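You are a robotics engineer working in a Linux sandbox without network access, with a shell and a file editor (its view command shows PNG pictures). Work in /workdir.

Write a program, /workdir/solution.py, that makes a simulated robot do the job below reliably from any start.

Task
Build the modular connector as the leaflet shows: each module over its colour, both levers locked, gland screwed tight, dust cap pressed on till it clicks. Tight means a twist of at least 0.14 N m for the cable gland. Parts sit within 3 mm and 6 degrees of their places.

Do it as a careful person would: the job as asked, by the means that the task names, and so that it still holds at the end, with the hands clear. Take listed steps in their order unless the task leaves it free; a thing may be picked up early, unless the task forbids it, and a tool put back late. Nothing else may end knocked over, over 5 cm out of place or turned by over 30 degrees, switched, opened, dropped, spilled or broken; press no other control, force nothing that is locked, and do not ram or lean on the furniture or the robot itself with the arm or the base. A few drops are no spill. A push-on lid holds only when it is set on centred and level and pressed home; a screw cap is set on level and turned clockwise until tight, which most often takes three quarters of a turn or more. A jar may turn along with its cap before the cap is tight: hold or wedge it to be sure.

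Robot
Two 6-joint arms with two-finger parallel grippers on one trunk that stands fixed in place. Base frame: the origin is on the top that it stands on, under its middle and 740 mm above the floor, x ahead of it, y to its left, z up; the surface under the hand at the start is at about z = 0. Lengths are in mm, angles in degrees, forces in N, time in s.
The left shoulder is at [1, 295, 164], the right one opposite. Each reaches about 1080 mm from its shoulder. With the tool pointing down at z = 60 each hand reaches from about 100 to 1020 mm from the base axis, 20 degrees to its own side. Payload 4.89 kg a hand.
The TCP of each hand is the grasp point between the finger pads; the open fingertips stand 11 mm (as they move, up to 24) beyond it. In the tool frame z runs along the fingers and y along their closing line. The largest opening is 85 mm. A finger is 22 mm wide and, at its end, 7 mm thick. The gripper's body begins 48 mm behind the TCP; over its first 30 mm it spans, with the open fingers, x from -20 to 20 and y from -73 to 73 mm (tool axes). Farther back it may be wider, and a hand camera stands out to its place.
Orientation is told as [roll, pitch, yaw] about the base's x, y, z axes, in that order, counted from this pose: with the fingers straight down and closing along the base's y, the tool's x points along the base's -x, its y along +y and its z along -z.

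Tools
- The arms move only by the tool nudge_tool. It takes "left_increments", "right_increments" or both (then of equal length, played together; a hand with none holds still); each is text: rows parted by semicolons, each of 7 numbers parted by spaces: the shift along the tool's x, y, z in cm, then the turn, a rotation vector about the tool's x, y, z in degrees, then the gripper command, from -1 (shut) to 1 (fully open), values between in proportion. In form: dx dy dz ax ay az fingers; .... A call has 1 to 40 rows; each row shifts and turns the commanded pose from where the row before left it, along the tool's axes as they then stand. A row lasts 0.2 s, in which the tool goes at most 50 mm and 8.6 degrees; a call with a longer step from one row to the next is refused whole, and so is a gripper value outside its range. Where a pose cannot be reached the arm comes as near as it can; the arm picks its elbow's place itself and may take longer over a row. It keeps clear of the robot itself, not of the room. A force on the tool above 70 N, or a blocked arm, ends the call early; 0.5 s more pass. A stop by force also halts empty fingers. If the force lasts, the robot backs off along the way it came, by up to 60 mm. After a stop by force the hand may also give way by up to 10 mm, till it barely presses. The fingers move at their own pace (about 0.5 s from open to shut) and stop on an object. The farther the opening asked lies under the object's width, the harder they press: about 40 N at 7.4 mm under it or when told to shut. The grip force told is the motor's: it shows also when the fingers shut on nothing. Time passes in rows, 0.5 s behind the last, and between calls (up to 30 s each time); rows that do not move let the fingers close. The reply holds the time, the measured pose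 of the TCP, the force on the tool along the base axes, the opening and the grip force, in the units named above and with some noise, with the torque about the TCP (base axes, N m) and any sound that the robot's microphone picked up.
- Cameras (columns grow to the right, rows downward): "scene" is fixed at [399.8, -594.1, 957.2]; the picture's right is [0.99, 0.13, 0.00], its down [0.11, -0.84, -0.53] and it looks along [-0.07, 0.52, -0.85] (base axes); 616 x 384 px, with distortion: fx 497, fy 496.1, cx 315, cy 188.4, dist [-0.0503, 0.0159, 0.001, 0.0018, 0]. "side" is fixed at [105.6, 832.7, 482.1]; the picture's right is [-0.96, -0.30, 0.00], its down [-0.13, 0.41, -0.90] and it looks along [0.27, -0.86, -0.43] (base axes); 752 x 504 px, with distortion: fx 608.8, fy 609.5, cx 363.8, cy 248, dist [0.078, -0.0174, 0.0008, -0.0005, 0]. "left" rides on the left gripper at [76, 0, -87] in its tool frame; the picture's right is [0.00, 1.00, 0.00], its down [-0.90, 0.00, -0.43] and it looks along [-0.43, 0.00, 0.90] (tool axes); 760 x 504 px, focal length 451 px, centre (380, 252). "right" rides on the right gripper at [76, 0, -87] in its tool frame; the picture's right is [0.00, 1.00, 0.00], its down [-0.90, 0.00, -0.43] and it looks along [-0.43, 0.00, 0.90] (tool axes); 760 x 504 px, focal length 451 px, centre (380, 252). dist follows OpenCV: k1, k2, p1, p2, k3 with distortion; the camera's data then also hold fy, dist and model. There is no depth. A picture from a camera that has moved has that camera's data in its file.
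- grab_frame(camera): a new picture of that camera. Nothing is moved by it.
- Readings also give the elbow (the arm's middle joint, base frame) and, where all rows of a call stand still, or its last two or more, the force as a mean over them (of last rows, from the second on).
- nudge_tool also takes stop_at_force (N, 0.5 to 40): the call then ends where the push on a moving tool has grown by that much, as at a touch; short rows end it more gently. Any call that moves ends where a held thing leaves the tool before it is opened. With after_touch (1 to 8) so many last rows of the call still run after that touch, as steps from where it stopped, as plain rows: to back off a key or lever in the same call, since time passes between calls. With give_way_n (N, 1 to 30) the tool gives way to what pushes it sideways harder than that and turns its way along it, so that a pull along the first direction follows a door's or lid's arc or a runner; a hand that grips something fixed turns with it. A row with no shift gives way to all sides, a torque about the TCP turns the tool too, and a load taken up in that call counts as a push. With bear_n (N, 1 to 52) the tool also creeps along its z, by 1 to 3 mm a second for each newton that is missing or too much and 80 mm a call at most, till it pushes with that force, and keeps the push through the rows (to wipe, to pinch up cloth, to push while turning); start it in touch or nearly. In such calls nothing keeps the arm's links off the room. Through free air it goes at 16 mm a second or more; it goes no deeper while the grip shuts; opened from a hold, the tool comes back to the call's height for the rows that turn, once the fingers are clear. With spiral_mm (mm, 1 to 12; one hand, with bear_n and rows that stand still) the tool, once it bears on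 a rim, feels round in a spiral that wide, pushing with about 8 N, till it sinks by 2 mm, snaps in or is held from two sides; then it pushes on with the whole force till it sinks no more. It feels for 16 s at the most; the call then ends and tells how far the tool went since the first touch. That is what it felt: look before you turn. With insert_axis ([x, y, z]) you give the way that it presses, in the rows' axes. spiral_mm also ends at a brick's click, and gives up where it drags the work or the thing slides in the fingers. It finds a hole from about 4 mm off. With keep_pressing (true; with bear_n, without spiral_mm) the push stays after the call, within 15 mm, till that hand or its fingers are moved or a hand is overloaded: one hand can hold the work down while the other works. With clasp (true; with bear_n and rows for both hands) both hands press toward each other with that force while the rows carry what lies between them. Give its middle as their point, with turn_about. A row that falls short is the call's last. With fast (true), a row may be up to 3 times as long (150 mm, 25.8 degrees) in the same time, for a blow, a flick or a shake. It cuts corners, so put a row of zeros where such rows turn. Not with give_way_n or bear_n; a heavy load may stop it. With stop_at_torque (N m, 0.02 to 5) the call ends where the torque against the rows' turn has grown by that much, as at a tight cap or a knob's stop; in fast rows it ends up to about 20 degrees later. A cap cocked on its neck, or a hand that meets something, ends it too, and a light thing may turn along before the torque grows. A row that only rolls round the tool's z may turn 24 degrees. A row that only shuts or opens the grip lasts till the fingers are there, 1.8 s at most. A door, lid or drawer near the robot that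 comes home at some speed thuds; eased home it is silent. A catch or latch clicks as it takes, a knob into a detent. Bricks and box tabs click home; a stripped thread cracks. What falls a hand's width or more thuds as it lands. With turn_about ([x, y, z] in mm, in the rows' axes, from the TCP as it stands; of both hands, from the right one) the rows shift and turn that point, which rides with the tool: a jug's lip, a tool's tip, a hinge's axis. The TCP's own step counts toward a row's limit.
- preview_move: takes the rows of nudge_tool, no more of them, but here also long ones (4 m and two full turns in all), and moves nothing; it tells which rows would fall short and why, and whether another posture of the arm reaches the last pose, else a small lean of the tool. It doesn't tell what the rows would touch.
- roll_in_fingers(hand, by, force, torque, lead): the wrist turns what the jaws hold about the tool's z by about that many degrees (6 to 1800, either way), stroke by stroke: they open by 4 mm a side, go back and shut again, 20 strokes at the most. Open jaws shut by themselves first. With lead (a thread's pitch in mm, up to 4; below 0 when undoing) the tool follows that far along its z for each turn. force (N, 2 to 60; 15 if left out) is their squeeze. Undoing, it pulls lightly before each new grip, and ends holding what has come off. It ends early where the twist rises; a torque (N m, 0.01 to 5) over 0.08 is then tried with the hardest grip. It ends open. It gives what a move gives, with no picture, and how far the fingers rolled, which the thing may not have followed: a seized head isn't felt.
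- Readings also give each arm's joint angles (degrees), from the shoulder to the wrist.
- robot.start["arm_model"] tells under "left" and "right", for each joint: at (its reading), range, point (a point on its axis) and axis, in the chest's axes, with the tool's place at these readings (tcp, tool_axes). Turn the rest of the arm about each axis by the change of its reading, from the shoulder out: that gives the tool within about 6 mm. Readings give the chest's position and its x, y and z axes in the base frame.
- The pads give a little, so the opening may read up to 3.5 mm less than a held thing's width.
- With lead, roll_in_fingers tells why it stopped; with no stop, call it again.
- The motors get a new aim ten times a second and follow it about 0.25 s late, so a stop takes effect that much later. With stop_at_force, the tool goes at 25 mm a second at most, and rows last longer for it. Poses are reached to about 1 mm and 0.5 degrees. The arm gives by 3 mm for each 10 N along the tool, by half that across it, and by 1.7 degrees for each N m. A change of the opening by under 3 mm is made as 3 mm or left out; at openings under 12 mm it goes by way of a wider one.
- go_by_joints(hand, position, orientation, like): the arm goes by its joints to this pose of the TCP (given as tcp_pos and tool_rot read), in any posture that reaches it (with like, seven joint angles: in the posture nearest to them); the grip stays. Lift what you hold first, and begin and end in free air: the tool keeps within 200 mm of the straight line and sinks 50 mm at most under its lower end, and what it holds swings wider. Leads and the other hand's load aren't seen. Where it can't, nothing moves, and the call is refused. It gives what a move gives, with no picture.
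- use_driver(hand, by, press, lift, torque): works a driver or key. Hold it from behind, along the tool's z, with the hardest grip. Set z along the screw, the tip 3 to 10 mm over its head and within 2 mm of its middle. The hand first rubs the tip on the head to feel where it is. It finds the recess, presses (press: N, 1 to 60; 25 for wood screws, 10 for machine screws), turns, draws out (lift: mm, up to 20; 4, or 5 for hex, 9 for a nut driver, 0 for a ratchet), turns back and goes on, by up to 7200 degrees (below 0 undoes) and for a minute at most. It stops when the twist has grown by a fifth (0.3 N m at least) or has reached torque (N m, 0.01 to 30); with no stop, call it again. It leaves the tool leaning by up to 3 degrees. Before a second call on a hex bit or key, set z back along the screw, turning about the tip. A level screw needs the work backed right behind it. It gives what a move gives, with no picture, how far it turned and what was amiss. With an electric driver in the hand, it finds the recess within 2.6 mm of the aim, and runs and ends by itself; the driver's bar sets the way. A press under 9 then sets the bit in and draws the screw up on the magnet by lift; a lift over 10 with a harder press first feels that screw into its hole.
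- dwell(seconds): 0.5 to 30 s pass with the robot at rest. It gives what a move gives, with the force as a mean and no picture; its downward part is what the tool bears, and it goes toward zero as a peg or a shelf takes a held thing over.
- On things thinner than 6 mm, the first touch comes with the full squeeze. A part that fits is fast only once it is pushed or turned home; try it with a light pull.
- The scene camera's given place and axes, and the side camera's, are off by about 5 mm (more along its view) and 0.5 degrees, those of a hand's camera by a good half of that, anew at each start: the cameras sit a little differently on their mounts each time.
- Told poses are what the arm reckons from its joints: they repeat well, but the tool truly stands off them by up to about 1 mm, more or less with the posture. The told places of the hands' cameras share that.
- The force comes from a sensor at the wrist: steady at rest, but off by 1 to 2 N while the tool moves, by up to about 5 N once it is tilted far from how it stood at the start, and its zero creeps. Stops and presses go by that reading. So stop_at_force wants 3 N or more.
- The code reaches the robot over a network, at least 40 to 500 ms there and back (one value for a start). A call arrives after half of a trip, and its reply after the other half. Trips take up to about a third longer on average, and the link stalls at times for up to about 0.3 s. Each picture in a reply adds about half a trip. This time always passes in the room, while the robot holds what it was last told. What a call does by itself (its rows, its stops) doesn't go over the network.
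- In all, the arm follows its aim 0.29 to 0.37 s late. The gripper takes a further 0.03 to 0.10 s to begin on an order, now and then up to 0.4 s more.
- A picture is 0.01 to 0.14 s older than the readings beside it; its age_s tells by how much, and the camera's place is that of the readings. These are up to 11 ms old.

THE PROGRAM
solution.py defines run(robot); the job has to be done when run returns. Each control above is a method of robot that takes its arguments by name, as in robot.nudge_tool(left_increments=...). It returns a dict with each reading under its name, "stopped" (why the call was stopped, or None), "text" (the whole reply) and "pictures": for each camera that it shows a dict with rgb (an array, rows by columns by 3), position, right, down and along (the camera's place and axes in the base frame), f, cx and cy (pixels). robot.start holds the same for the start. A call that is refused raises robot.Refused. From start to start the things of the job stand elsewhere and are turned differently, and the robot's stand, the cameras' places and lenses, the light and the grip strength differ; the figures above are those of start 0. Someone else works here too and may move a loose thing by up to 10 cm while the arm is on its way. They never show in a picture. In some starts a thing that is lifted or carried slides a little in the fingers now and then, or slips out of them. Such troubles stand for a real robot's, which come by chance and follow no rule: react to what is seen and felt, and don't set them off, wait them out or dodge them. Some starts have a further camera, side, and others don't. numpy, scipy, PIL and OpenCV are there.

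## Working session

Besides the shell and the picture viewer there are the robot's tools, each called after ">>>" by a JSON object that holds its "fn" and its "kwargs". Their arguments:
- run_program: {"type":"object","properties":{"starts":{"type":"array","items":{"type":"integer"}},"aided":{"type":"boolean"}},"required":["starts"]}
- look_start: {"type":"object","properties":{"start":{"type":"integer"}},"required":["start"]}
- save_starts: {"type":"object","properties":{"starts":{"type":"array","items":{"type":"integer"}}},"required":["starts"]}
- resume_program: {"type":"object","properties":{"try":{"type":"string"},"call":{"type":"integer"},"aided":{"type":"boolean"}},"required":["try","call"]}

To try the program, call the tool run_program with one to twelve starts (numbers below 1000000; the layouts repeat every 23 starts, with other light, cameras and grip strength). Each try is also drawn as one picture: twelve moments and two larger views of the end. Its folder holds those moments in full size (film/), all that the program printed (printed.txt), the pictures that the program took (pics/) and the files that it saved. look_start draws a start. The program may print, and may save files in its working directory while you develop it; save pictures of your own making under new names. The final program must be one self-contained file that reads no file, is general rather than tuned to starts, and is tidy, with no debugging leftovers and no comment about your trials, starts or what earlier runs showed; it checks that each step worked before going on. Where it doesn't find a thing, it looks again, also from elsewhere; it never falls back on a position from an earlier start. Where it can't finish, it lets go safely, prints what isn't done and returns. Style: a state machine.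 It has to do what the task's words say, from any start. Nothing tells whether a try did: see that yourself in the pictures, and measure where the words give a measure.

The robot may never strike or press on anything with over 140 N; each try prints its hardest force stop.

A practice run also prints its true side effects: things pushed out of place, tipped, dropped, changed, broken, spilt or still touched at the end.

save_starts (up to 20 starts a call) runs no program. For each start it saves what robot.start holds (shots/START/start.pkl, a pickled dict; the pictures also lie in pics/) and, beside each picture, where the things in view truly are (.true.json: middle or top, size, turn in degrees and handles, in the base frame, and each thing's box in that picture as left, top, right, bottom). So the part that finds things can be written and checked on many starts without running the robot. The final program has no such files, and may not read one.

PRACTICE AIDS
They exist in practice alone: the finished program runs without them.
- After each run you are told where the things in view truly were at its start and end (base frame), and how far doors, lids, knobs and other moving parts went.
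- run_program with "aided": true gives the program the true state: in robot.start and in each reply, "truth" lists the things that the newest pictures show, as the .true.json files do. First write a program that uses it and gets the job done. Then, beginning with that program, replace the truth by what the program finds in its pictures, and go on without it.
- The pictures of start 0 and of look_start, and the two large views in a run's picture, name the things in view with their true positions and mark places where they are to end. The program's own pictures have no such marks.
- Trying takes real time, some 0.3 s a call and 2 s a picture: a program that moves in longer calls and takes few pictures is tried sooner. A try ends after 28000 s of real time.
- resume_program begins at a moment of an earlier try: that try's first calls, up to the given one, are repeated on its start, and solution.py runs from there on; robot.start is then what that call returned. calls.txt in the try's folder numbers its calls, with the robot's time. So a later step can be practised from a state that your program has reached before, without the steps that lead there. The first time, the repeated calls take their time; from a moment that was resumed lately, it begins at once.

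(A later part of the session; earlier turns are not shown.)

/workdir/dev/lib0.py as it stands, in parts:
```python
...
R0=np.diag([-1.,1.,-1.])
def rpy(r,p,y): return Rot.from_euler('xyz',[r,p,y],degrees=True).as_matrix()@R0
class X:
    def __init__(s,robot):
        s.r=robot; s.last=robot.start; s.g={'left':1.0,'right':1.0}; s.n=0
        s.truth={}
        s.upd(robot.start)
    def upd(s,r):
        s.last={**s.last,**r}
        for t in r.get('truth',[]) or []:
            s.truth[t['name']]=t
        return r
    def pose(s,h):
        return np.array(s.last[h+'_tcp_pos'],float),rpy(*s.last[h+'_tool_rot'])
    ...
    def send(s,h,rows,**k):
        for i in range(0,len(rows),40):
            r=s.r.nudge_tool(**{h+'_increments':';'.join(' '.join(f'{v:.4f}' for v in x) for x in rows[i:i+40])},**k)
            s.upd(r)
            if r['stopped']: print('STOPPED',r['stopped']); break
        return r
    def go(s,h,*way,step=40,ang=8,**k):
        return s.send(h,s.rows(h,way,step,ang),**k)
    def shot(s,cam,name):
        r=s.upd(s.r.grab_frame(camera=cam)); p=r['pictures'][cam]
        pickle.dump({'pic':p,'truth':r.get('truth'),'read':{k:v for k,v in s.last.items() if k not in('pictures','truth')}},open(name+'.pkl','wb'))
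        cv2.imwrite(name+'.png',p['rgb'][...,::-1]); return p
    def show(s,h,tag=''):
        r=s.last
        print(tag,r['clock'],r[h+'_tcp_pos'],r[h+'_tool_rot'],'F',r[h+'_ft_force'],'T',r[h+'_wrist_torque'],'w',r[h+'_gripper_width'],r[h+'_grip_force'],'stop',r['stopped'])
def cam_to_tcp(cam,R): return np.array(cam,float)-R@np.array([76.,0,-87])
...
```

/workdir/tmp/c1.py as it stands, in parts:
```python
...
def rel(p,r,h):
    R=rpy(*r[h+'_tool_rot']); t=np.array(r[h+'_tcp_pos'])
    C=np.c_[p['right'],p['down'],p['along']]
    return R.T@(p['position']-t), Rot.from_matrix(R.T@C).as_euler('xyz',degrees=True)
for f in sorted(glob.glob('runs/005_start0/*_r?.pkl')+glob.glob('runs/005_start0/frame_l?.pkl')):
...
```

View /workdir/tmp/a.png

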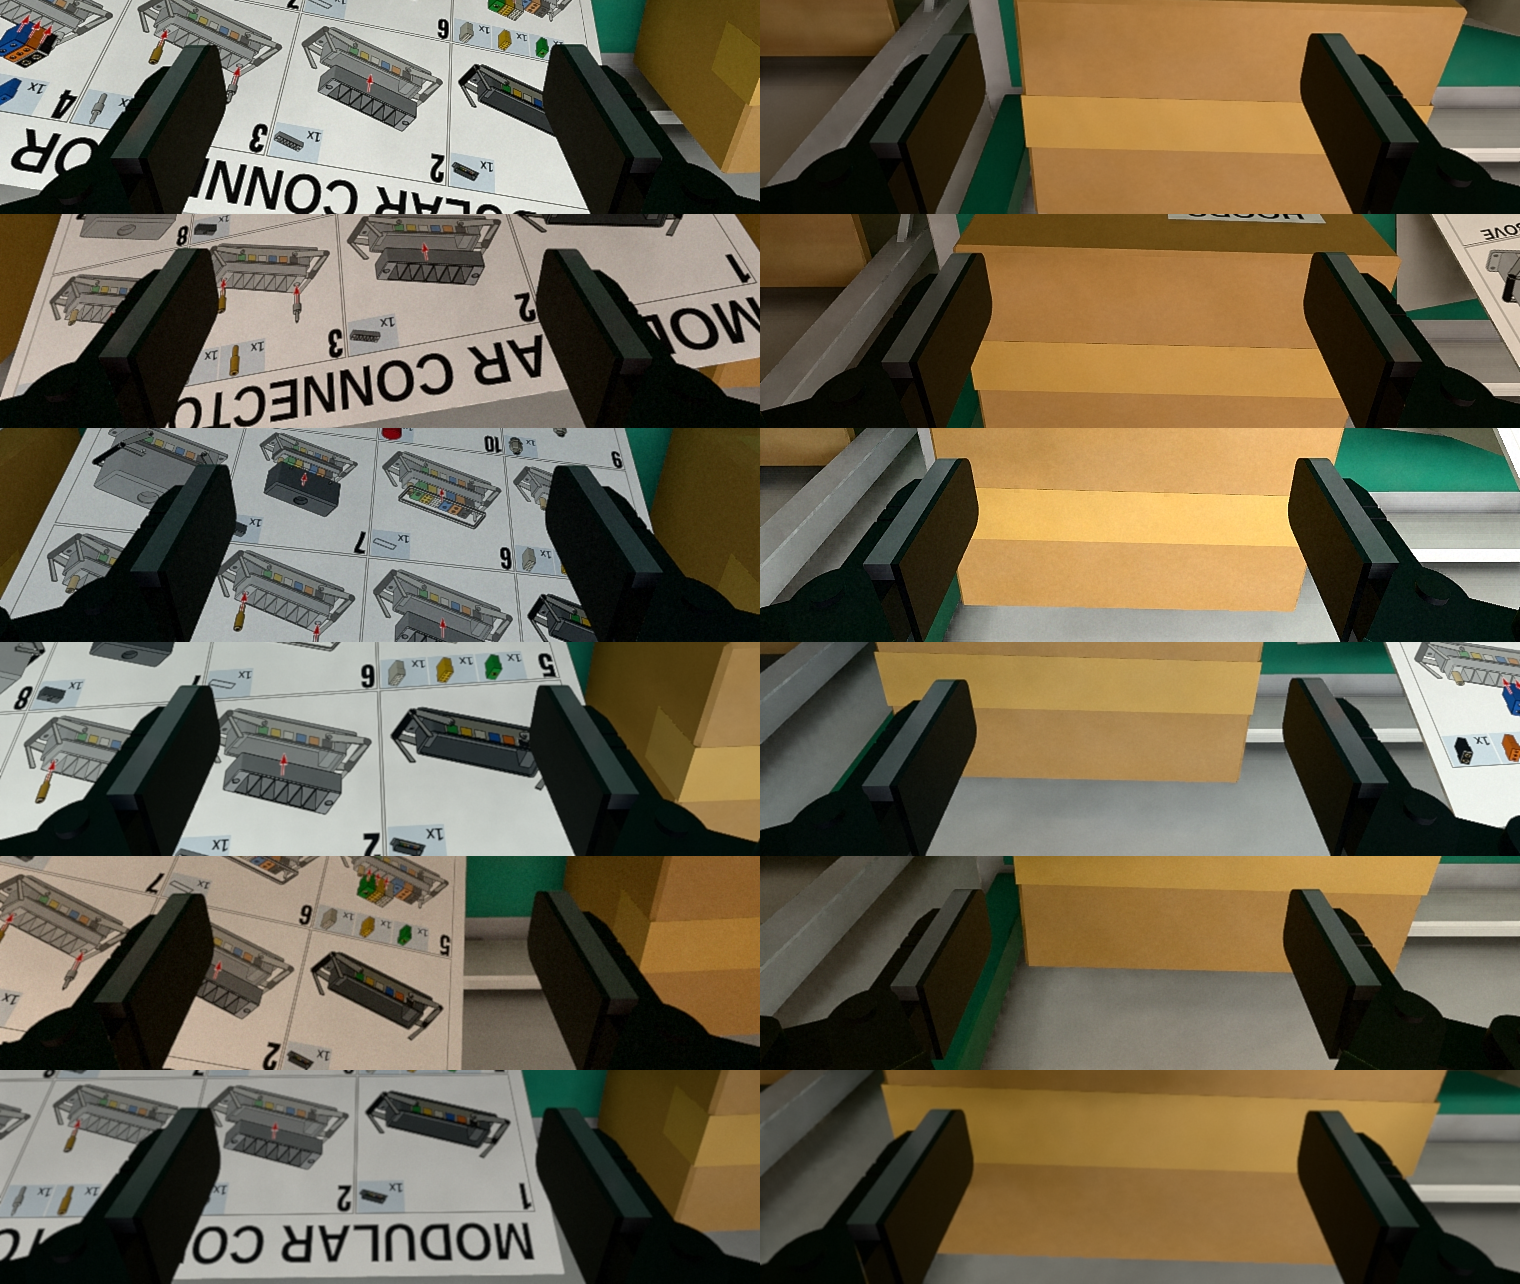

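```bash
cd /workdir && cat > dev/vis0.py <<'E'
import numpy as np, cv2
from scipy.spatial.transform import Rotation as Rot
from scipy.optimize import least_squares
from scipy.ndimage import gaussian_filter1d
def rz(a):
    c,s=np.cos(np.radians(a)),np.sin(np.radians(a)); return np.array([[c,-s,0],[s,c,0],[0,0,1.]])
class View:
    def __init__(s,pic):
        s.rgb=pic['rgb']; s.img=pic['rgb'].astype(np.float32)
        u,_,v=np.linalg.svd(np.c_[pic['right'],pic['down'],pic['along']])
        s.R0=u@v; s.p0=np.array(pic['position'],float); s.f=pic['f']; s.c=np.array([pic['cx'],pic['cy']])-0.5
        s.set(np.zeros(6))
    def set(s,m):
        s.p=s.p0+s.R0@m[:3]; s.R=s.R0@Rot.from_rotvec(m[3:6],degrees=True).as_matrix()
    def proj(s,X):
        Y=(X-s.p)@s.R; return Y[...,:2]/Y[...,2:]*s.f+s.c
    def plane(s,uv,z):
        uv=np.atleast_2d(uv); d=np.c_[(uv-s.c)/s.f,np.ones(len(uv))]@s.R.T
        return s.p+d*((z-s.p[2])/d[:,2:])
    def edges(s,uv,n,r):
        k=np.arange(-r-2,r+2.01,0.5); t=np.c_[-n[:,1],n[:,0]]; prof=0
        for o in (-1.5,0,1.5):
            q=(uv+o*t)[:,None]+k[None,:,None]*n[:,None]
            prof=prof+cv2.remap(s.img,q[...,0].astype(np.float32),q[...,1].astype(np.float32),cv2.INTER_CUBIC,borderMode=cv2.BORDER_REPLICATE)/3
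        g=np.linalg.norm(gaussian_filter1d(prof,1.4,axis=1,order=1),axis=2)*2
        pk=(g[:,1:-1]>=g[:,:-2])&(g[:,1:-1]>g[:,2:])
        sc=np.where(pk&(abs(k[1:-1])<=r),np.sqrt(g[:,1:-1])*np.exp(-0.5*(k[1:-1]/(0.7*r))**2),0)
        i=sc.argmax(1)+1; a=np.arange(len(i)); l,m,h=g[a,i-1],g[a,i],g[a,i+1]
        d=k[i]+0.25*(l-h)/np.minimum(l-2*m+h,-1e-6)
        ok=(sc.max(1)>0)&(m>3)&(uv[:,0]>3)&(uv[:,1]>3)&(uv[:,0]<s.img.shape[1]-4)&(uv[:,1]<s.img.shape[0]-4)
        return d,m*ok
def seg(a,b,n):
    a,b=np.array(a,float),np.array(b,float); t=(np.arange(n)+.5)/n
    return np.c_[a+t[:,None]*(b-a),np.tile((b-a)/np.linalg.norm(b-a),(n,1))]
def rect(L,W,z,nl,nw,r=2,x=0,y=0):
    l,w=L/2,W/2
    return np.vstack([seg((x-l+r,y-w,z),(x+l-r,y-w,z),nl),seg((x+l,y-w+r,z),(x+l,y+w-r,z),nw),seg((x+l-r,y+w,z),(x-l+r,y+w,z),nl),seg((x-l,y+w-r,z),(x-l,y-w+r,z),nw)])
def circ(D,z,n,x=0,y=0):
    a=np.arange(n)*2*np.pi/n; return np.c_[x+D/2*np.cos(a),y+D/2*np.sin(a),np.full(n,z),-np.sin(a),np.cos(a),np.zeros(n)]
def place(M,p):
    R=rz(p[2]); return M[:,:3]@R.T+[p[0],p[1],0],M[:,3:6]@R.T
def match(v,X,T,r):
    uv=v.proj(X); t=v.proj(X+0.1*T)-uv; t/=np.linalg.norm(t,axis=1)[:,None]; n=np.c_[t[:,1],-t[:,0]]
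    d,m=v.edges(uv,n,r); return uv+d[:,None]*n,n,m
def draw(v,Xs,k=3,pad=20):
    uv=v.proj(np.vstack(Xs)); x0,y0=np.maximum(uv.min(0)-pad,0).astype(int); x1,y1=(uv.max(0)+pad).astype(int)
    im=cv2.resize(v.rgb[y0:y1,x0:x1,::-1],None,fx=k,fy=k,interpolation=cv2.INTER_CUBIC)
    im=(255*(im/255.)**0.7).astype(np.uint8)
    for p in (uv-[x0,y0]+.5)*k-.5: cv2.circle(im,(int(round(p[0])),int(round(p[1]))),1,(255,0,255),-1)
    return im
def tile(ims,out,W=1700):
    rows=[];cur=[]
    for im in ims:
        if cur and sum(i.shape[1] for i in cur)+im.shape[1]>W: rows.append(cur);cur=[]
        cur.append(im[:,:W])
    rows.append(cur); o=[]
    for r in rows:
        h=max(i.shape[0] for i in r); a=np.hstack([np.pad(i,((0,h-i.shape[0]),(0,0),(0,0))) for i in r]); o.append(np.pad(a,((0,0),(0,W-a.shape[1]),(0,0))))
    cv2.imwrite(out,np.vstack(o))
E
cat > tmp/ba1.py <<'E'
import sys,pickle; sys.path.insert(0,'dev')
from vis0 import *; from lib0 import rpy
np.set_printoptions(precision=2,suppress=True,linewidth=160)
mode=sys.argv[1]
def load(n,run='runs/005_start0/'):
    d=pickle.load(open(run+n+'.pkl','rb')); v=View(d['pic']); h='left' if n[-2]=='l' else 'right'
    if mode=='tool':
        R=rpy(*d['read'][h+'_tool_rot']); v.p0=np.array(d['read'][h+'_tcp_pos'])+R@[76,0,-87]; v.R0=R@Rot.from_euler('xyz',[-25.52,0,90],degrees=True).as_matrix(); v.set(np.zeros(6))
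    return v
def frame(d): return np.vstack([rect(d[0],d[1],26,30,10,3)]+[rect(d[2],d[3],26,4,8,2.5,x=(i-2.5)*d[4]) for i in range(6)]+[circ(d[5],26,16,x=s*d[6]) for s in(-1,1)])
def ba(obs,objs,m0=np.zeros(6),rs=(8,5,3,2,2)):
    names=list(objs); x=np.r_[m0,np.concatenate([np.r_[objs[n][1],objs[n][2]] for n in names])]
    def un(x):
        o={};i=6
        for n in names: k=3+len(objs[n][2]); o[n]=x[i:i+k]; i+=k
        return o
    x0=x.copy()
    for it,r in enumerate(rs):
        o=un(x); M=[]
        for v,n in obs:
            v.set(x[:6]); M.append(match(v,*place(objs[n][0](o[n][3:]),o[n]),r))
        def res(x,split=False):
            o=un(x); P={n:place(objs[n][0](o[n][3:]),o[n])[0] for n in names}; out=[]
            for (v,n),(q,nn,m) in zip(obs,M):
                v.set(x[:6]); out.append((((v.proj(P[n])-q)*nn).sum(1))[m>0])
            if split: return out
            o0=un(x0)
            return np.concatenate(out+[x[:3]/3*.3,x[3:6]/.3*.3]+[(o[n][3:]-o0[n][3:])*(20 if it<2 else .1) for n in names])
        x=least_squares(res,x,loss='cauchy',f_scale=max(.3,r/5),max_nfev=20).x
    print('mount',x[:6]); [print(n,p) for n,p in un(x).items()]
    print('med',np.array([np.median(abs(r)) for r in res(x,True)]))
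    return x[:6],un(x)
if __name__=='__main__':
    vs=[load(f'frame_l{i}') for i in (0,1,2,3,4,5)]
    m,o=ba([(v,'f') for v in vs],{'f':(frame,(275,238,-96),(131,40,15.8,35.5,17.2,8,59))},m0=np.array([0,-2,0,0,0,0.]))
    for v in vs:
        mm,oo=m,o['f'].copy(); v.set(m)
        for r in (3,2):
            q,n,g=match(v,*place(frame(oo[3:]),oo),r)
            oo[:3]=least_squares(lambda p:((v.proj(place(frame(oo[3:]),p)[0])-q)*n).sum(1)[g>0],oo[:3],loss='cauchy',f_scale=.4).x
        print(oo[:3])
    tile([draw(v,[place(frame(o['f'][3:]),o['f'])[0]],2) for v in vs],'tmp/a.png')
E
python3 tmp/ba1.py tool; python3 tmp/ba1.py cam
```

```text
mount [-1.01 -2.54  5.2   0.08 -0.05  0.29]
f [274.83 237.8  -95.93 127.07  37.93  15.85  34.95  17.04   8.22  58.08]
med [0.14 0.47 0.26 0.11 0.45 0.16]
[274.88 237.76 -95.98]
[274.58 237.87 -95.93]
[274.81 237.9  -95.89]
[274.87 237.77 -95.9 ]
[274.78 237.7  -96.  ]
[274.89 237.78 -95.98]
mount [-0.65 -1.1  -1.21  0.41 -0.22  0.42]
f [275.37 238.74 -96.14 132.1   39.43  17.44  36.37  17.4    8.58  60.36]
med [0.27 0.24 0.39 0.14 0.22 0.28]
[275.38 238.86 -96.13]
[275.42 238.71 -96.14]
[275.25 238.65 -96.09]
[275.35 238.77 -96.15]
[275.38 238.74 -96.19]
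[275.43 238.88 -96.12]
```

View /workdir/tmp/a.png

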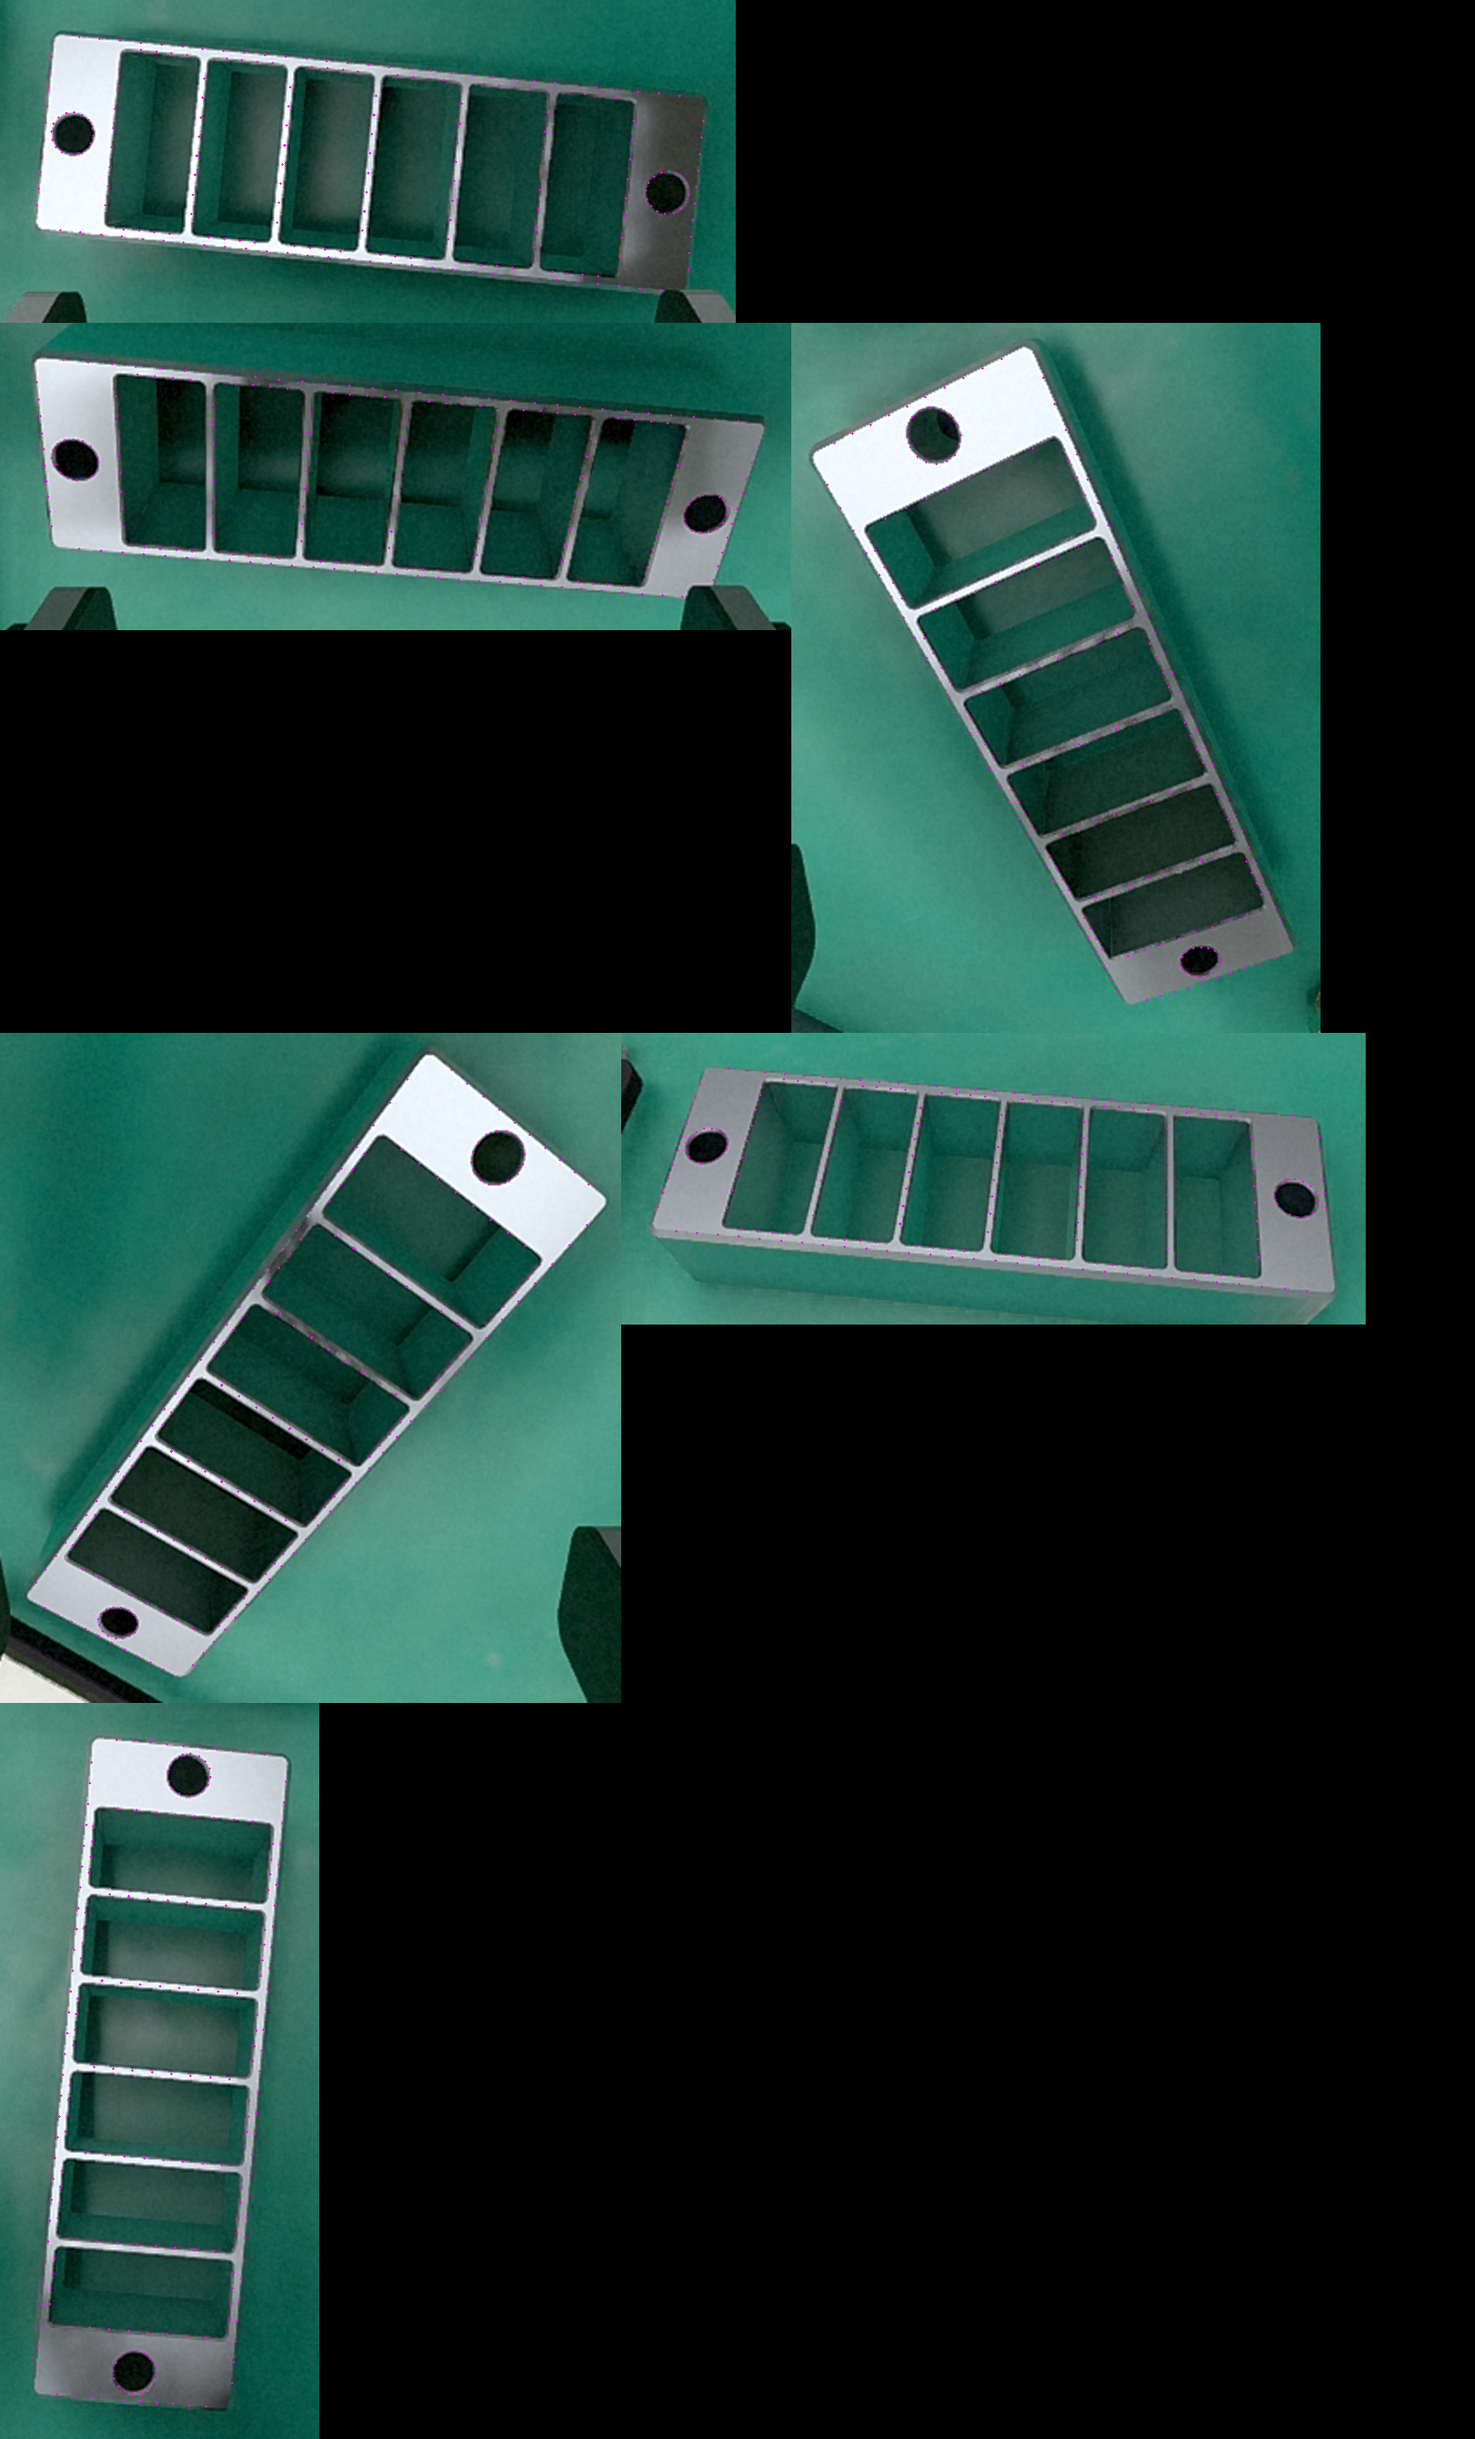

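```bash
cd /workdir && python3 - <<'E'
s=open('dev/lib0.py').read()
s=s.replace("        print(tag,r['clock']","        log(tag,r['clock']")
s=s.replace("if r['stopped']: print('STOPPED',r['stopped']); break","""for kk in r:
                if 'reach' in kk: log('SHORT',r[kk])
            if r['stopped']: log('STOPPED',r['stopped']); break""")
s=s.replace("class X:","def log(*a): print(*a,file=open('log.txt','a'))\nclass X:")
open('dev/lib0.py','w').write(s)
E
cat > dev/e3.py <<'E'
def run(robot):
    x=X(robot); T=x.truth; D=rpy(0,0,0)
    p,R=x.pose('left')
    x.go('left',(p+[0,0,40],R),((350,50,370),R),((330,200,250),R))
    def at(h,c,yaw,z,name,off=(0,0),pitch=0):
        R=rpy(0,pitch,yaw); q=np.array([c[0],c[1],z])+R@[off[0],off[1],0]
        x.go(h,(q,R)); x.upd(x.r.dwell(seconds=0.5)); x.show(h,name); x.shot(h,name)
    c=T['module frame']['centre']
    for i,(yaw,z,off) in enumerate([(0,250,(0,0)),(0,160,(0,0)),(0,90,(0,0)),(0,65,(-10,0)),(70,90,(-10,0)),(70,180,(0,0)),(-70,180,(0,0)),(-70,90,(-10,0)),(0,120,(30,40))]):
        at('left',c,yaw,z,f'F{i}_l0',off)
    c=T['base housing']['centre']
    x.go('left',((240,-80,250),D))
    for i,(yaw,z,off) in enumerate([(26,250,(0,0)),(26,160,(0,0)),(26,90,(-10,0)),(96,110,(-10,0)),(-44,110,(-10,0)),(-44,200,(0,0))]):
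        at('left',c,yaw,z,f'B{i}_l0',off)
    x.go('left',((260,50,200),D))
    for n,z in (('dust cap',60),('profile gasket',110),('cable gland',100),('connector hood',130)):
        x.go('left',((*T[n]['centre'][:2],160),D))
        c=T[n]['centre']
        for i,(yaw,zz) in enumerate([(0,z),(-70,z),(0,z+70)]): at('left',c,yaw,zz,f'{n.split()[-1]}{i}_l0',(-10,0))
    x.go('left',((330,300,300),D))
    x.go('right',((300,-260,300),D))
    c=T['base housing']['centre']
    for i,(yaw,z,off) in enumerate([(26,250,(0,0)),(26,160,(0,0)),(26,90,(-10,0)),(96,110,(-10,0)),(-44,110,(-10,0)),(-44,200,(0,0))]):
        at('right',c,yaw,z,f'B{i}_r0',off)
    h='right'
    x.go(h,((400,-400,200),D),((400,-420,60),D)); x.show(h,'arrive')
    for i in range(3): x.send(h,[[0,0,0,0,0,0,1]]); x.show(h,'zero')
    for i in range(5): x.send(h,[[0.02,0,0,0,0,0,1]]); x.show(h,'x.2')
    for i in range(5): x.send(h,[[0,0.03,0,0,0,0.1,1]]); x.show(h,'y.3')
    for i in range(5): x.send(h,[[0,-0.03,0,0,0,-0.1,1]]); x.show(h,'y-.3')
    for g in (1,0.5,0,-0.3,-0.6,-0.75,-1):
        x.go(h,((400,-420,34),D,g)); x.send(h,[[0,0,0,0,0,0,g]]*3); x.show(h,f'g{g}'); x.shot(h,f'fing{g}_r0')
        x.go(h,((400,-420,4),D),step=1.5,stop_at_force=4); x.show(h,'touch')
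        x.send(h,[[0,0,0,0,0,0,g]]*2); x.show(h,'still')
    log(x.last['text'])
    x.go(h,((400,-420,200),D))
E
cat dev/lib0.py dev/e3.py > solution.py
```

```text
(no output)
```

>>> {"fn": "run_program", "kwargs": {"starts": [0], "aided": true}}

```text
start 0: the program ran to its end; ended at 207 s after 163 calls; force stops 0; side effects: none; picture: runs/006_start0/film.png
truly, at the start (base frame, mm): base housing middle [238.0, -80.0, 17.0], turned -64.0 degrees; module frame middle [275.0, 238.0, 13.0], turned -96.0 degrees; guide pin middle [375.0, -60.0, 29.0], turned -90.0 degrees; guide bush middle [375.0, -100.0, 25.0], turned -90.0 degrees; power module middle [381.0, -190.0, 18.0], turned -110.0 degrees; pin module middle [240.0, -255.0, 18.0], turned -104.0 degrees; air module middle [242.0, -341.0, 18.0], turned -83.0 degrees; signal module middle [177.0, -339.0, 18.0], turned -58.0 degrees; control module middle [306.0, -308.0, 18.0], turned -86.0 degrees; earth module middle [355.0, -244.0, 18.0], turned -89.0 degrees; profile gasket middle [304.0, 118.0, 11.0], turned -10.0 degrees; connector hood middle [421.0, 249.0, 29.0], turned -68.0 degrees; cable gland middle [258.0, 354.0, 23.0], turned -65.0 degrees; dust cap middle [336.0, 26.0, 7.0], turned -87.0 degrees; leaflet middle [641.0, -18.0, 133.0], turned -103.0 degrees; parts carton middle [695.0, -420.0, 75.0], turned -92.0 degrees
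truly, at the end (base frame, mm): base housing middle [238.0, -80.0, 17.0], turned -64.0 degrees; module frame middle [275.0, 238.0, 13.0], turned -96.0 degrees; guide pin middle [375.0, -60.0, 29.0], turned -90.0 degrees; guide bush middle [375.0, -100.0, 25.0], turned -90.0 degrees; power module middle [381.0, -190.0, 18.0], turned -110.0 degrees; pin module middle [240.0, -255.0, 18.0], turned -104.0 degrees; air module middle [242.0, -341.0, 18.0], turned -83.0 degrees; signal module middle [177.0, -339.0, 18.0], turned -58.0 degrees; control module middle [306.0, -308.0, 18.0], turned -86.0 degrees; earth module middle [355.0, -244.0, 18.0], turned -89.0 degrees; profile gasket middle [304.0, 118.0, 11.0], turned -10.0 degrees; connector hood middle [421.0, 249.0, 29.0], turned -68.0 degrees; cable gland middle [258.0, 354.0, 23.0], turned -65.0 degrees; dust cap middle [336.0, 26.0, 7.0], turned -87.0 degrees; parts carton middle [695.0, -420.0, 75.0], turned -92.0 degrees; right locking lever middle [276.0, -156.0, 16.0], turned to -0.0 degrees (shut 0.0, open 52.0)
truly, parts that move: left locking lever turns from 0 (shut) to 52 (open) degrees: -0 at the start, -0 to -0 on the way, -0 at the end; right locking lever turns from 0 (shut) to 52 (open) degrees: -0 at the start, -0 to -0 on the way, -0 at the end
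```

```bash
cd /workdir; grep -n -A200 '^arrive' runs/006_start0/log.txt | cut -d- -f2- | sed 's/T \[[^]]*\]//' | cut -c1-130 | head -52; grep SHORT runs/006_start0/log.txt
```

```text
420.1, 61.1] [-0.1, 0.0, -0.1] F [0.4, -0.2, 0.2]  w 85.1 0.2 stop None
zero 136.7 [398.9, -420.1, 60.9] [-0.1, -0.1, -0.1] F [-0.1, 0.1, 0.1]  w 85.1 0.0 stop None
zero 137.7 [398.8, -420.1, 60.9] [-0.1, -0.1, -0.1] F [0.0, -0.1, 0.2]  w 85.1 0.1 stop None
zero 138.7 [398.8, -420.1, 60.9] [-0.1, -0.1, -0.1] F [0.1, -0.2, 0.1]  w 85.1 0.0 stop None
x.2 139.7 [398.8, -420.1, 60.9] [-0.1, -0.1, -0.1] F [0.3, 0.0, -0.1]  w 85.1 0.1 stop None
x.2 140.7 [398.8, -420.1, 60.9] [-0.1, -0.1, -0.1] F [-0.1, 0.1, 0.2]  w 85.1 0.1 stop None
x.2 141.7 [398.8, -420.1, 60.9] [-0.1, -0.1, -0.1] F [-0.1, -0.2, 0.0]  w 85.1 0.0 stop None
x.2 142.7 [398.8, -420.1, 60.9] [-0.1, -0.1, -0.1] F [0.3, 0.0, 0.3]  w 85.1 0.1 stop None
x.2 143.9 [398.0, -420.2, 61.0] [-0.1, -0.1, -0.1] F [0.0, -0.1, 0.4]  w 85.1 0.1 stop None
y.3 144.9 [398.1, -420.2, 61.0] [-0.1, -0.1, -0.1] F [-0.2, 0.0, 0.4]  w 85.1 0.0 stop None
y.3 145.9 [398.1, -420.2, 61.0] [-0.1, -0.1, -0.1] F [0.1, 0.2, 0.4]  w 85.1 0.2 stop None
y.3 146.9 [397.8, -419.2, 61.1] [-0.1, -0.1, -0.1] F [-0.1, -0.1, 0.3]  w 85.1 0.1 stop None
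y.3 147.9 [397.9, -419.2, 61.1] [-0.1, -0.1, -0.6] F [0.0, 0.0, 0.0]  w 85.1 0.0 stop None
y.3 148.9 [397.9, -419.2, 61.1] [-0.1, -0.1, -0.6] F [0.2, 0.1, 0.0]  w 85.1 0.1 stop None
y-.3 149.9 [397.8, -419.2, 61.1] [-0.1, -0.1, -0.6] F [0.0, 0.2, 0.0]  w 85.1 0.0 stop None
y-.3 150.9 [397.9, -419.2, 61.1] [-0.1, -0.1, -0.6] F [0.0, 0.0, 0.1]  w 85.1 0.1 stop None
y-.3 151.9 [398.0, -420.3, 61.0] [-0.1, -0.1, -0.6] F [-0.2, 0.1, -0.1]  w 85.1 0.0 stop None
y-.3 152.9 [398.0, -420.3, 60.9] [-0.1, -0.1, -0.1] F [-0.2, 0.1, 0.0]  w 85.1 0.2 stop None
y-.3 153.9 [398.0, -420.3, 60.9] [-0.1, -0.1, -0.1] F [0.0, -0.1, -0.1]  w 85.1 0.1 stop None
g1 156.3 [400.3, -420.0, 34.2] [0.0, 0.1, -0.1] F [-0.1, -0.2, 0.4]  w 85.1 0.0 stop None
STOPPED stopped in row 19 (right hand): the force on the tool changed by as much as was asked; the commanded pose now lies on the 
touch 161.0 [400.2, -419.9, 10.4] [0.0, 0.1, -0.1] F [0.0, -0.3, 1.2]  w 85.1 0.2 stop stopped in row 19 (right hand): the force o
still 162.2 [400.2, -419.9, 10.4] [0.0, 0.1, -0.1] F [-0.2, -0.1, 0.7]  w 85.1 0.4 stop None
g0.5 165.3 [400.2, -419.8, 34.5] [0.0, 0.1, -0.1] F [0.2, -0.1, 0.1]  w 64.3 0.1 stop None
STOPPED stopped in row 14 (right hand): the force on the tool changed by as much as was asked; the commanded pose now lies on the 
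touch 168.8 [400.1, -419.8, 17.6] [0.0, 0.1, -0.1] F [0.2, -0.2, 0.8]  w 64.3 0.2 stop stopped in row 14 (right hand): the force o
still 170.1 [400.1, -419.8, 17.6] [0.0, 0.1, -0.1] F [0.0, -0.1, 0.6]  w 64.3 0.0 stop None
g0 172.5 [400.6, -421.0, 33.6] [0.0, 0.1, 0.4] F [-0.2, 0.0, -0.4]  w 42.9 0.0 stop None
STOPPED stopped in row 11 (right hand): the force on the tool changed by as much as was asked; the commanded pose now lies on the 
touch 175.4 [400.3, -419.7, 21.7] [0.0, 0.1, 0.3] F [0.3, -0.2, 1.1]  w 42.9 0.5 stop stopped in row 11 (right hand): the force on
still 176.6 [400.2, -419.7, 21.7] [0.0, 0.1, 0.3] F [0.0, 0.3, 0.5]  w 42.9 0.1 stop None
g-0.3 179.7 [399.2, -419.8, 34.0] [0.0, 0.1, -0.2] F [-0.1, -0.2, 0.0]  w 30.1 0.1 stop None
STOPPED stopped in row 11 (right hand): the force on the tool changed by as much as was asked; the commanded pose now lies on the 
touch 182.7 [400.0, -419.8, 23.2] [0.0, 0.1, -0.2] F [0.0, 0.4, 0.4]  w 30.1 0.0 stop stopped in row 11 (right hand): the force on
still 183.9 [400.0, -419.8, 23.2] [0.0, 0.1, -0.2] F [-0.5, 0.7, 0.2]  w 30.1 0.1 stop None
g-0.6 187.0 [399.8, -419.7, 33.4] [0.1, -0.5, -0.2] F [-0.6, 0.4, -0.2]  w 17.3 0.0 stop None
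STOPPED stopped in row 9 (right hand): the force on the tool changed by as much as was asked; the commanded pose now lies on the r
touch 189.6 [399.9, -420.1, 24.0] [0.0, 0.0, 0.3] F [-0.2, 0.2, 1.0]  w 17.3 0.1 stop stopped in row 9 (right hand): the force on 
still 190.8 [399.9, -420.1, 24.0] [0.0, 0.0, 0.3] F [-0.1, 0.2, 0.8]  w 17.3 0.1 stop None
g-0.75 193.9 [399.8, -420.0, 33.8] [0.0, 0.0, -0.2] F [0.1, -0.3, -0.3]  w 11.2 0.1 stop None
STOPPED stopped in row 9 (right hand): the force on the tool changed by as much as was asked; the commanded pose now lies on the r
touch 196.5 [399.7, -420.1, 23.8] [0.0, 0.0, -0.2] F [0.1, 0.2, 0.6]  w 11.2 0.0 stop stopped in row 9 (right hand): the force on 
still 197.7 [399.7, -420.1, 23.8] [0.0, 0.0, -0.2] F [-0.1, -0.1, 0.4]  w 11.2 0.1 stop None
g-1 200.8 [399.7, -420.0, 34.0] [-0.1, -0.1, 0.2] F [0.2, 0.2, 0.1]  w 0.0 29.0 stop None
STOPPED stopped in row 10 (right hand): the force on the tool changed by as much as was asked; the commanded pose now lies on the 
touch 203.7 [400.1, -419.9, 23.7] [-0.1, -0.1, 0.2] F [-0.1, -0.3, 0.8]  w 0.0 29.3 stop stopped in row 10 (right hand): the force
still 204.9 [400.1, -419.9, 23.7] [-0.1, -0.1, 0.2] F [-0.3, -0.7, 0.6]  w 0.0 29.5 stop None
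clock: 204.9
left_tcp_pos: [330.5, 299.2, 299.8]
left_tool_rot: [0.0, -0.1, 0.0]
left_ft_force: [0.0, 0.1, 0.1]
left_mean force: [0.19, 0.13, -0.04]
```

```bash
cd /workdir && cat > dev/vis1.py <<'E'
import numpy as np, cv2, pickle
from scipy.spatial.transform import Rotation as Rot
from scipy.optimize import least_squares
from scipy.ndimage import gaussian_filter1d
from vis0 import rz, View, tile
from lib0 import rpy
np.set_printoptions(precision=2,suppress=True,linewidth=170)
RED=np.array([1.,0,0]); GRN=np.array([0,1.,0]); ANY=np.zeros(3); GREY=np.ones(3)/3**.5
# columns: x y z | nx ny | zlow | pol(3)
def rect(L,W,z,pol,step=4,r=2,x=0,y=0,low=None,sgn=1):
    l,w=L/2,W/2; o=[]
    nl,nw=step if isinstance(step,tuple) else (max(2,int(L/step)),max(2,int(W/step)))
    for s in(-1,1):
        o+=[(x+a,y+s*w,z,0,s*sgn) for a in np.linspace(-l+r,l-r,nl)]+[(x+s*l,y+a,z,s*sgn,0) for a in np.linspace(-w+r,w-r,nw)]
    o=np.array(o); return np.c_[o,np.full(len(o),z if low is None else low),np.tile(pol,(len(o),1))]
def circ(D,z,pol,n=16,x=0,y=0,low=None,sgn=1):
    a=np.arange(n)*2*np.pi/n; return np.c_[x+D/2*np.cos(a),y+D/2*np.sin(a),np.full(n,z),sgn*np.cos(a),sgn*np.sin(a),np.full(n,z if low is None else low),np.tile(pol,(n,1))]
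def place(M,p,v):
    R=rz(p[2]); X=M[:,:3]@R.T+[p[0],p[1],0]; N=np.c_[M[:,3:5],np.zeros(len(M))]@R.T
    X[:,2]=np.where(((v.p-X)*N).sum(1)>0,M[:,5],M[:,2]); return X,N
def match(v,M,p,r):
    X,N=place(M,p,v); uv=v.proj(X); t=v.proj(X+0.1*np.cross(N,[0,0,1]))-uv; t/=np.linalg.norm(t,axis=1)[:,None]; n=np.c_[t[:,1],-t[:,0]]
    n*=np.sign(((v.proj(X+.1*N)-uv)*n).sum(1))[:,None]
    k=np.arange(-r-2,r+2.01,0.5); prof=0
    for o in (-1.2,0,1.2):
        q=((uv+o*t)[:,None]+k[None,:,None]*n[:,None]).astype(np.float32)
        prof=prof+cv2.remap(v.img,q[...,0],q[...,1],cv2.INTER_CUBIC,borderMode=cv2.BORDER_REPLICATE)/3
    G=gaussian_filter1d(prof,1.2,axis=1,order=1)*2; pol=M[:,6:9]
    g=np.where(pol.any(1)[:,None],np.maximum((G*pol[:,None]).sum(2),0),np.linalg.norm(G,axis=2))
    pk=(g[:,1:-1]>=g[:,:-2])&(g[:,1:-1]>g[:,2:])
    sc=np.where(pk&(abs(k[1:-1])<=r),np.sqrt(g[:,1:-1])*np.exp(-0.5*(k[1:-1]/(0.8*r))**2),0)
    i=sc.argmax(1)+1; a=np.arange(len(i)); l,m,h=g[a,i-1],g[a,i],g[a,i+1]
    d=k[i]+0.25*(l-h)/np.minimum(l-2*m+h,-1e-6)
    ok=(sc.max(1)>0)&(m>3)&(uv[:,0]>3)&(uv[:,1]>3)&(uv[:,0]<756)&(uv[:,1]<500)
    return uv+d[:,None]*n,n,m*ok
def draw(v,M,p,k=2,pad=15):
    uv=v.proj(place(M,p,v)[0]); x0,y0=np.maximum(uv.min(0)-pad,0).astype(int); x1,y1=(uv.max(0)+pad).astype(int)
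    im=cv2.resize(v.rgb[y0:y1,x0:x1,::-1],None,fx=k,fy=k,interpolation=cv2.INTER_CUBIC)
    im=(255*(im/255.)**0.7).astype(np.uint8)
    for p in (uv-[x0,y0]+.5)*k-.5: cv2.circle(im,(int(round(p[0])),int(round(p[1]))),1,(255,0,255),-1)
    return im
def load(n,run,mode='cam'):
    d=pickle.load(open(run+n+'.pkl','rb')); v=View(d['pic']); h='left' if n[-2]=='l' else 'right'; v.h=int(h=='right'); v.read=d['read']; v.truth=d['truth']
    if mode=='tool':
        R=rpy(*d['read'][h+'_tool_rot']); v.p0=np.array(d['read'][h+'_tcp_pos'])+R@[76,0,-87]; v.R0=R@Rot.from_euler('xyz',[-25.52,0,90],degrees=True).as_matrix(); v.set(np.zeros(6))
    return v
def ba(obs,objs,m0=np.zeros(6),rs=(8,5,3,2,2),fixm=False,hold=2):
    names=list(objs); x=np.r_[m0,np.concatenate([np.r_[objs[n][1],objs[n][2]] for n in names])]
    def un(x):
        o={};i=6
        for n in names: k=3+len(objs[n][2]); o[n]=x[i:i+k]; i+=k
        return o
    x0=x.copy(); o0=un(x0)
    for it,r in enumerate(rs):
        o=un(x); M=[]
        for v,n in obs:
            v.set(x[:6]); M.append(match(v,objs[n][0](o[n][3:]),o[n],r))
        def res(x,split=False):
            o=un(x); P={n:objs[n][0](o[n][3:]) for n in names}; out=[]
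            for (v,n),(q,nn,m) in zip(obs,M):
                v.set(x[:6]); out.append((((v.proj(place(P[n],o[n],v)[0])-q)*nn).sum(1))[m>0])
            return out if split else np.concatenate(out)
        w=1; f=max(.3,r/4)
        for k in range(3):
            w=1/np.sqrt(1+(res(x)/f)**2)
            def tot(x):
                o=un(x); return np.concatenate([res(x)*w,(x[:6]-m0)*(1e3 if fixm else 1)*[.3,.3,.3,3,3,3]]+[(o[n][3:]-o0[n][3:])*(50 if it<hold else .1) for n in names])
            x=least_squares(tot,x,max_nfev=3).x
    print('mount',x[:6]); [print(n,p) for n,p in un(x).items()]
    print('med',np.array([np.median(abs(r)) for r in res(x,True)]))
    return x[:6],un(x)
def single(v,M,p,rs=(3,2)):
    p=np.array(p[:3],float)
    for r in rs:
        q,n,g=match(v,M,p,r)
        p=least_squares(lambda p:((v.proj(place(M,p,v)[0])-q)*n).sum(1)[g>0],p,loss='cauchy',f_scale=max(.4,r/5)).x
    return p
def frame(d): return np.vstack([rect(d[0],d[1],26,-RED,(30,10),3)]+[rect(d[2],d[3],26,RED,(4,8),2.5,x=(i-2.5)*d[4]) for i in range(6)]+[circ(d[5],26,RED,x=s*d[6]) for s in(-1,1)])
def base(d): return np.vstack([rect(d[0],d[1],34,-RED,(36,14),6),rect(d[2],d[3],34,RED,(36,14),4)])
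E
cat > tmp/ba2.py <<'E'
import sys; sys.path.insert(0,'dev')
from vis1 import *
R='runs/006_start0/'
for mode in ('tool','cam'):
    print(mode)
    vs=[(load(f'F{i}_l0',R,mode),'f') for i in range(9)]+[(load(f'B{i}_l0',R,mode),'b') for i in range(6)]
    O={'f':(frame,(275,238,-96),(130,39,16,36,17.4,8.4,59.5)),'b':(base,(238,-80,-64),(141,50,133,42))}
    m,o=ba(vs,O,m0=np.array([-.7,-1.5,0,0.3,0,0.3]),rs=(8,6,4,3,2,2))
    print(np.array([single(v,O[n][0](o[n][3:]),o[n])-o[n][:3] for v,n in vs]).T)
    vs=[(load(f'B{i}_r0',R,mode),'b') for i in range(6)]
    O={'b':(base,(238,-80,-64),o['b'][3:])}
    m,o=ba(vs,O,m0=np.array([0,2,0,0,0,0.]),rs=(10,8,6,4,3,2,2),hold=4)
    print(np.array([single(v,O[n][0](o[n][3:]),o[n])-o[n][:3] for v,n in vs]).T)
E
python3 tmp/ba2.py
```

```text
tool
mount [-0.65 -1.9   2.    0.27 -0.25  0.19]
f [274.9  237.76 -95.85 129.87  38.8   16.14  35.68  17.4    8.34  59.31]
b [237.21 -79.84 -63.72 140.64  49.89 132.25  41.7 ]
med [0.21 0.27 0.2  0.28 0.26 0.25 0.25 0.16 0.1  0.24 0.31 0.32 0.27 0.37 0.26]
[[-0.1  -0.14  0.05  0.09  0.07 -0.03  0.   -0.08 -0.   -0.07 -0.06 -0.09  0.14  0.03  0.06]
 [ 0.18 -0.14  0.1   0.09 -0.1   0.22 -0.26 -0.01 -0.02 -0.07 -0.14 -0.05 -0.28  0.14  0.07]
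 [-0.03 -0.01 -0.01 -0.05  0.   -0.03 -0.01 -0.02  0.06  0.06  0.02  0.06 -0.   -0.02 -0.02]]
mount [-1.33  0.14  1.39 -0.13  0.16 -0.15]
b [237.76 -80.32 -63.36 140.75  50.03 132.45  41.72]
med [0.27 0.27 0.33 0.3  0.25 0.32]
[[-0.14  0.04  0.01  0.07  0.    0.09]
 [ 0.09  0.03 -0.01 -0.12  0.07 -0.36]
 [-0.01  0.03 -0.02 -0.05  0.04  0.02]]
cam
mount [-0.62 -1.33  1.82  0.25 -0.24  0.29]
f [275.35 238.7  -96.   129.77  38.79  16.04  35.63  17.38   8.29  59.26]
b [237.66 -78.96 -63.83 140.4   49.81 132.16  41.62]
med [0.17 0.39 0.48 0.33 0.3  0.24 0.12 0.36 0.13 0.4  0.51 0.45 0.31 0.25 0.3 ]
[[ 0.02  0.2   0.1   0.09 -0.1  -0.07 -0.03 -0.19  0.05  0.17 -0.04 -0.11  0.14 -0.05  0.05]
 [-0.03  0.19 -0.26  0.11  0.06 -0.18 -0.04  0.07 -0.01  0.17 -0.31 -0.03 -0.25  0.19  0.11]
 [-0.01  0.    0.01 -0.01 -0.01  0.01  0.   -0.   -0.    0.06  0.04  0.04 -0.02 -0.01 -0.02]]
mount [-1.04  0.86  1.89 -0.03  0.06  0.1 ]
b [238.66 -79.92 -63.66 140.68  49.98 132.15  41.71]
med [0.3  0.34 0.29 0.28 0.26 0.36]
[[ 0.04  0.09  0.05 -0.02 -0.2   0.15]
 [-0.16 -0.1   0.07 -0.01  0.28  0.13]
 [-0.06  0.02 -0.02 -0.06  0.03 -0.01]]
```

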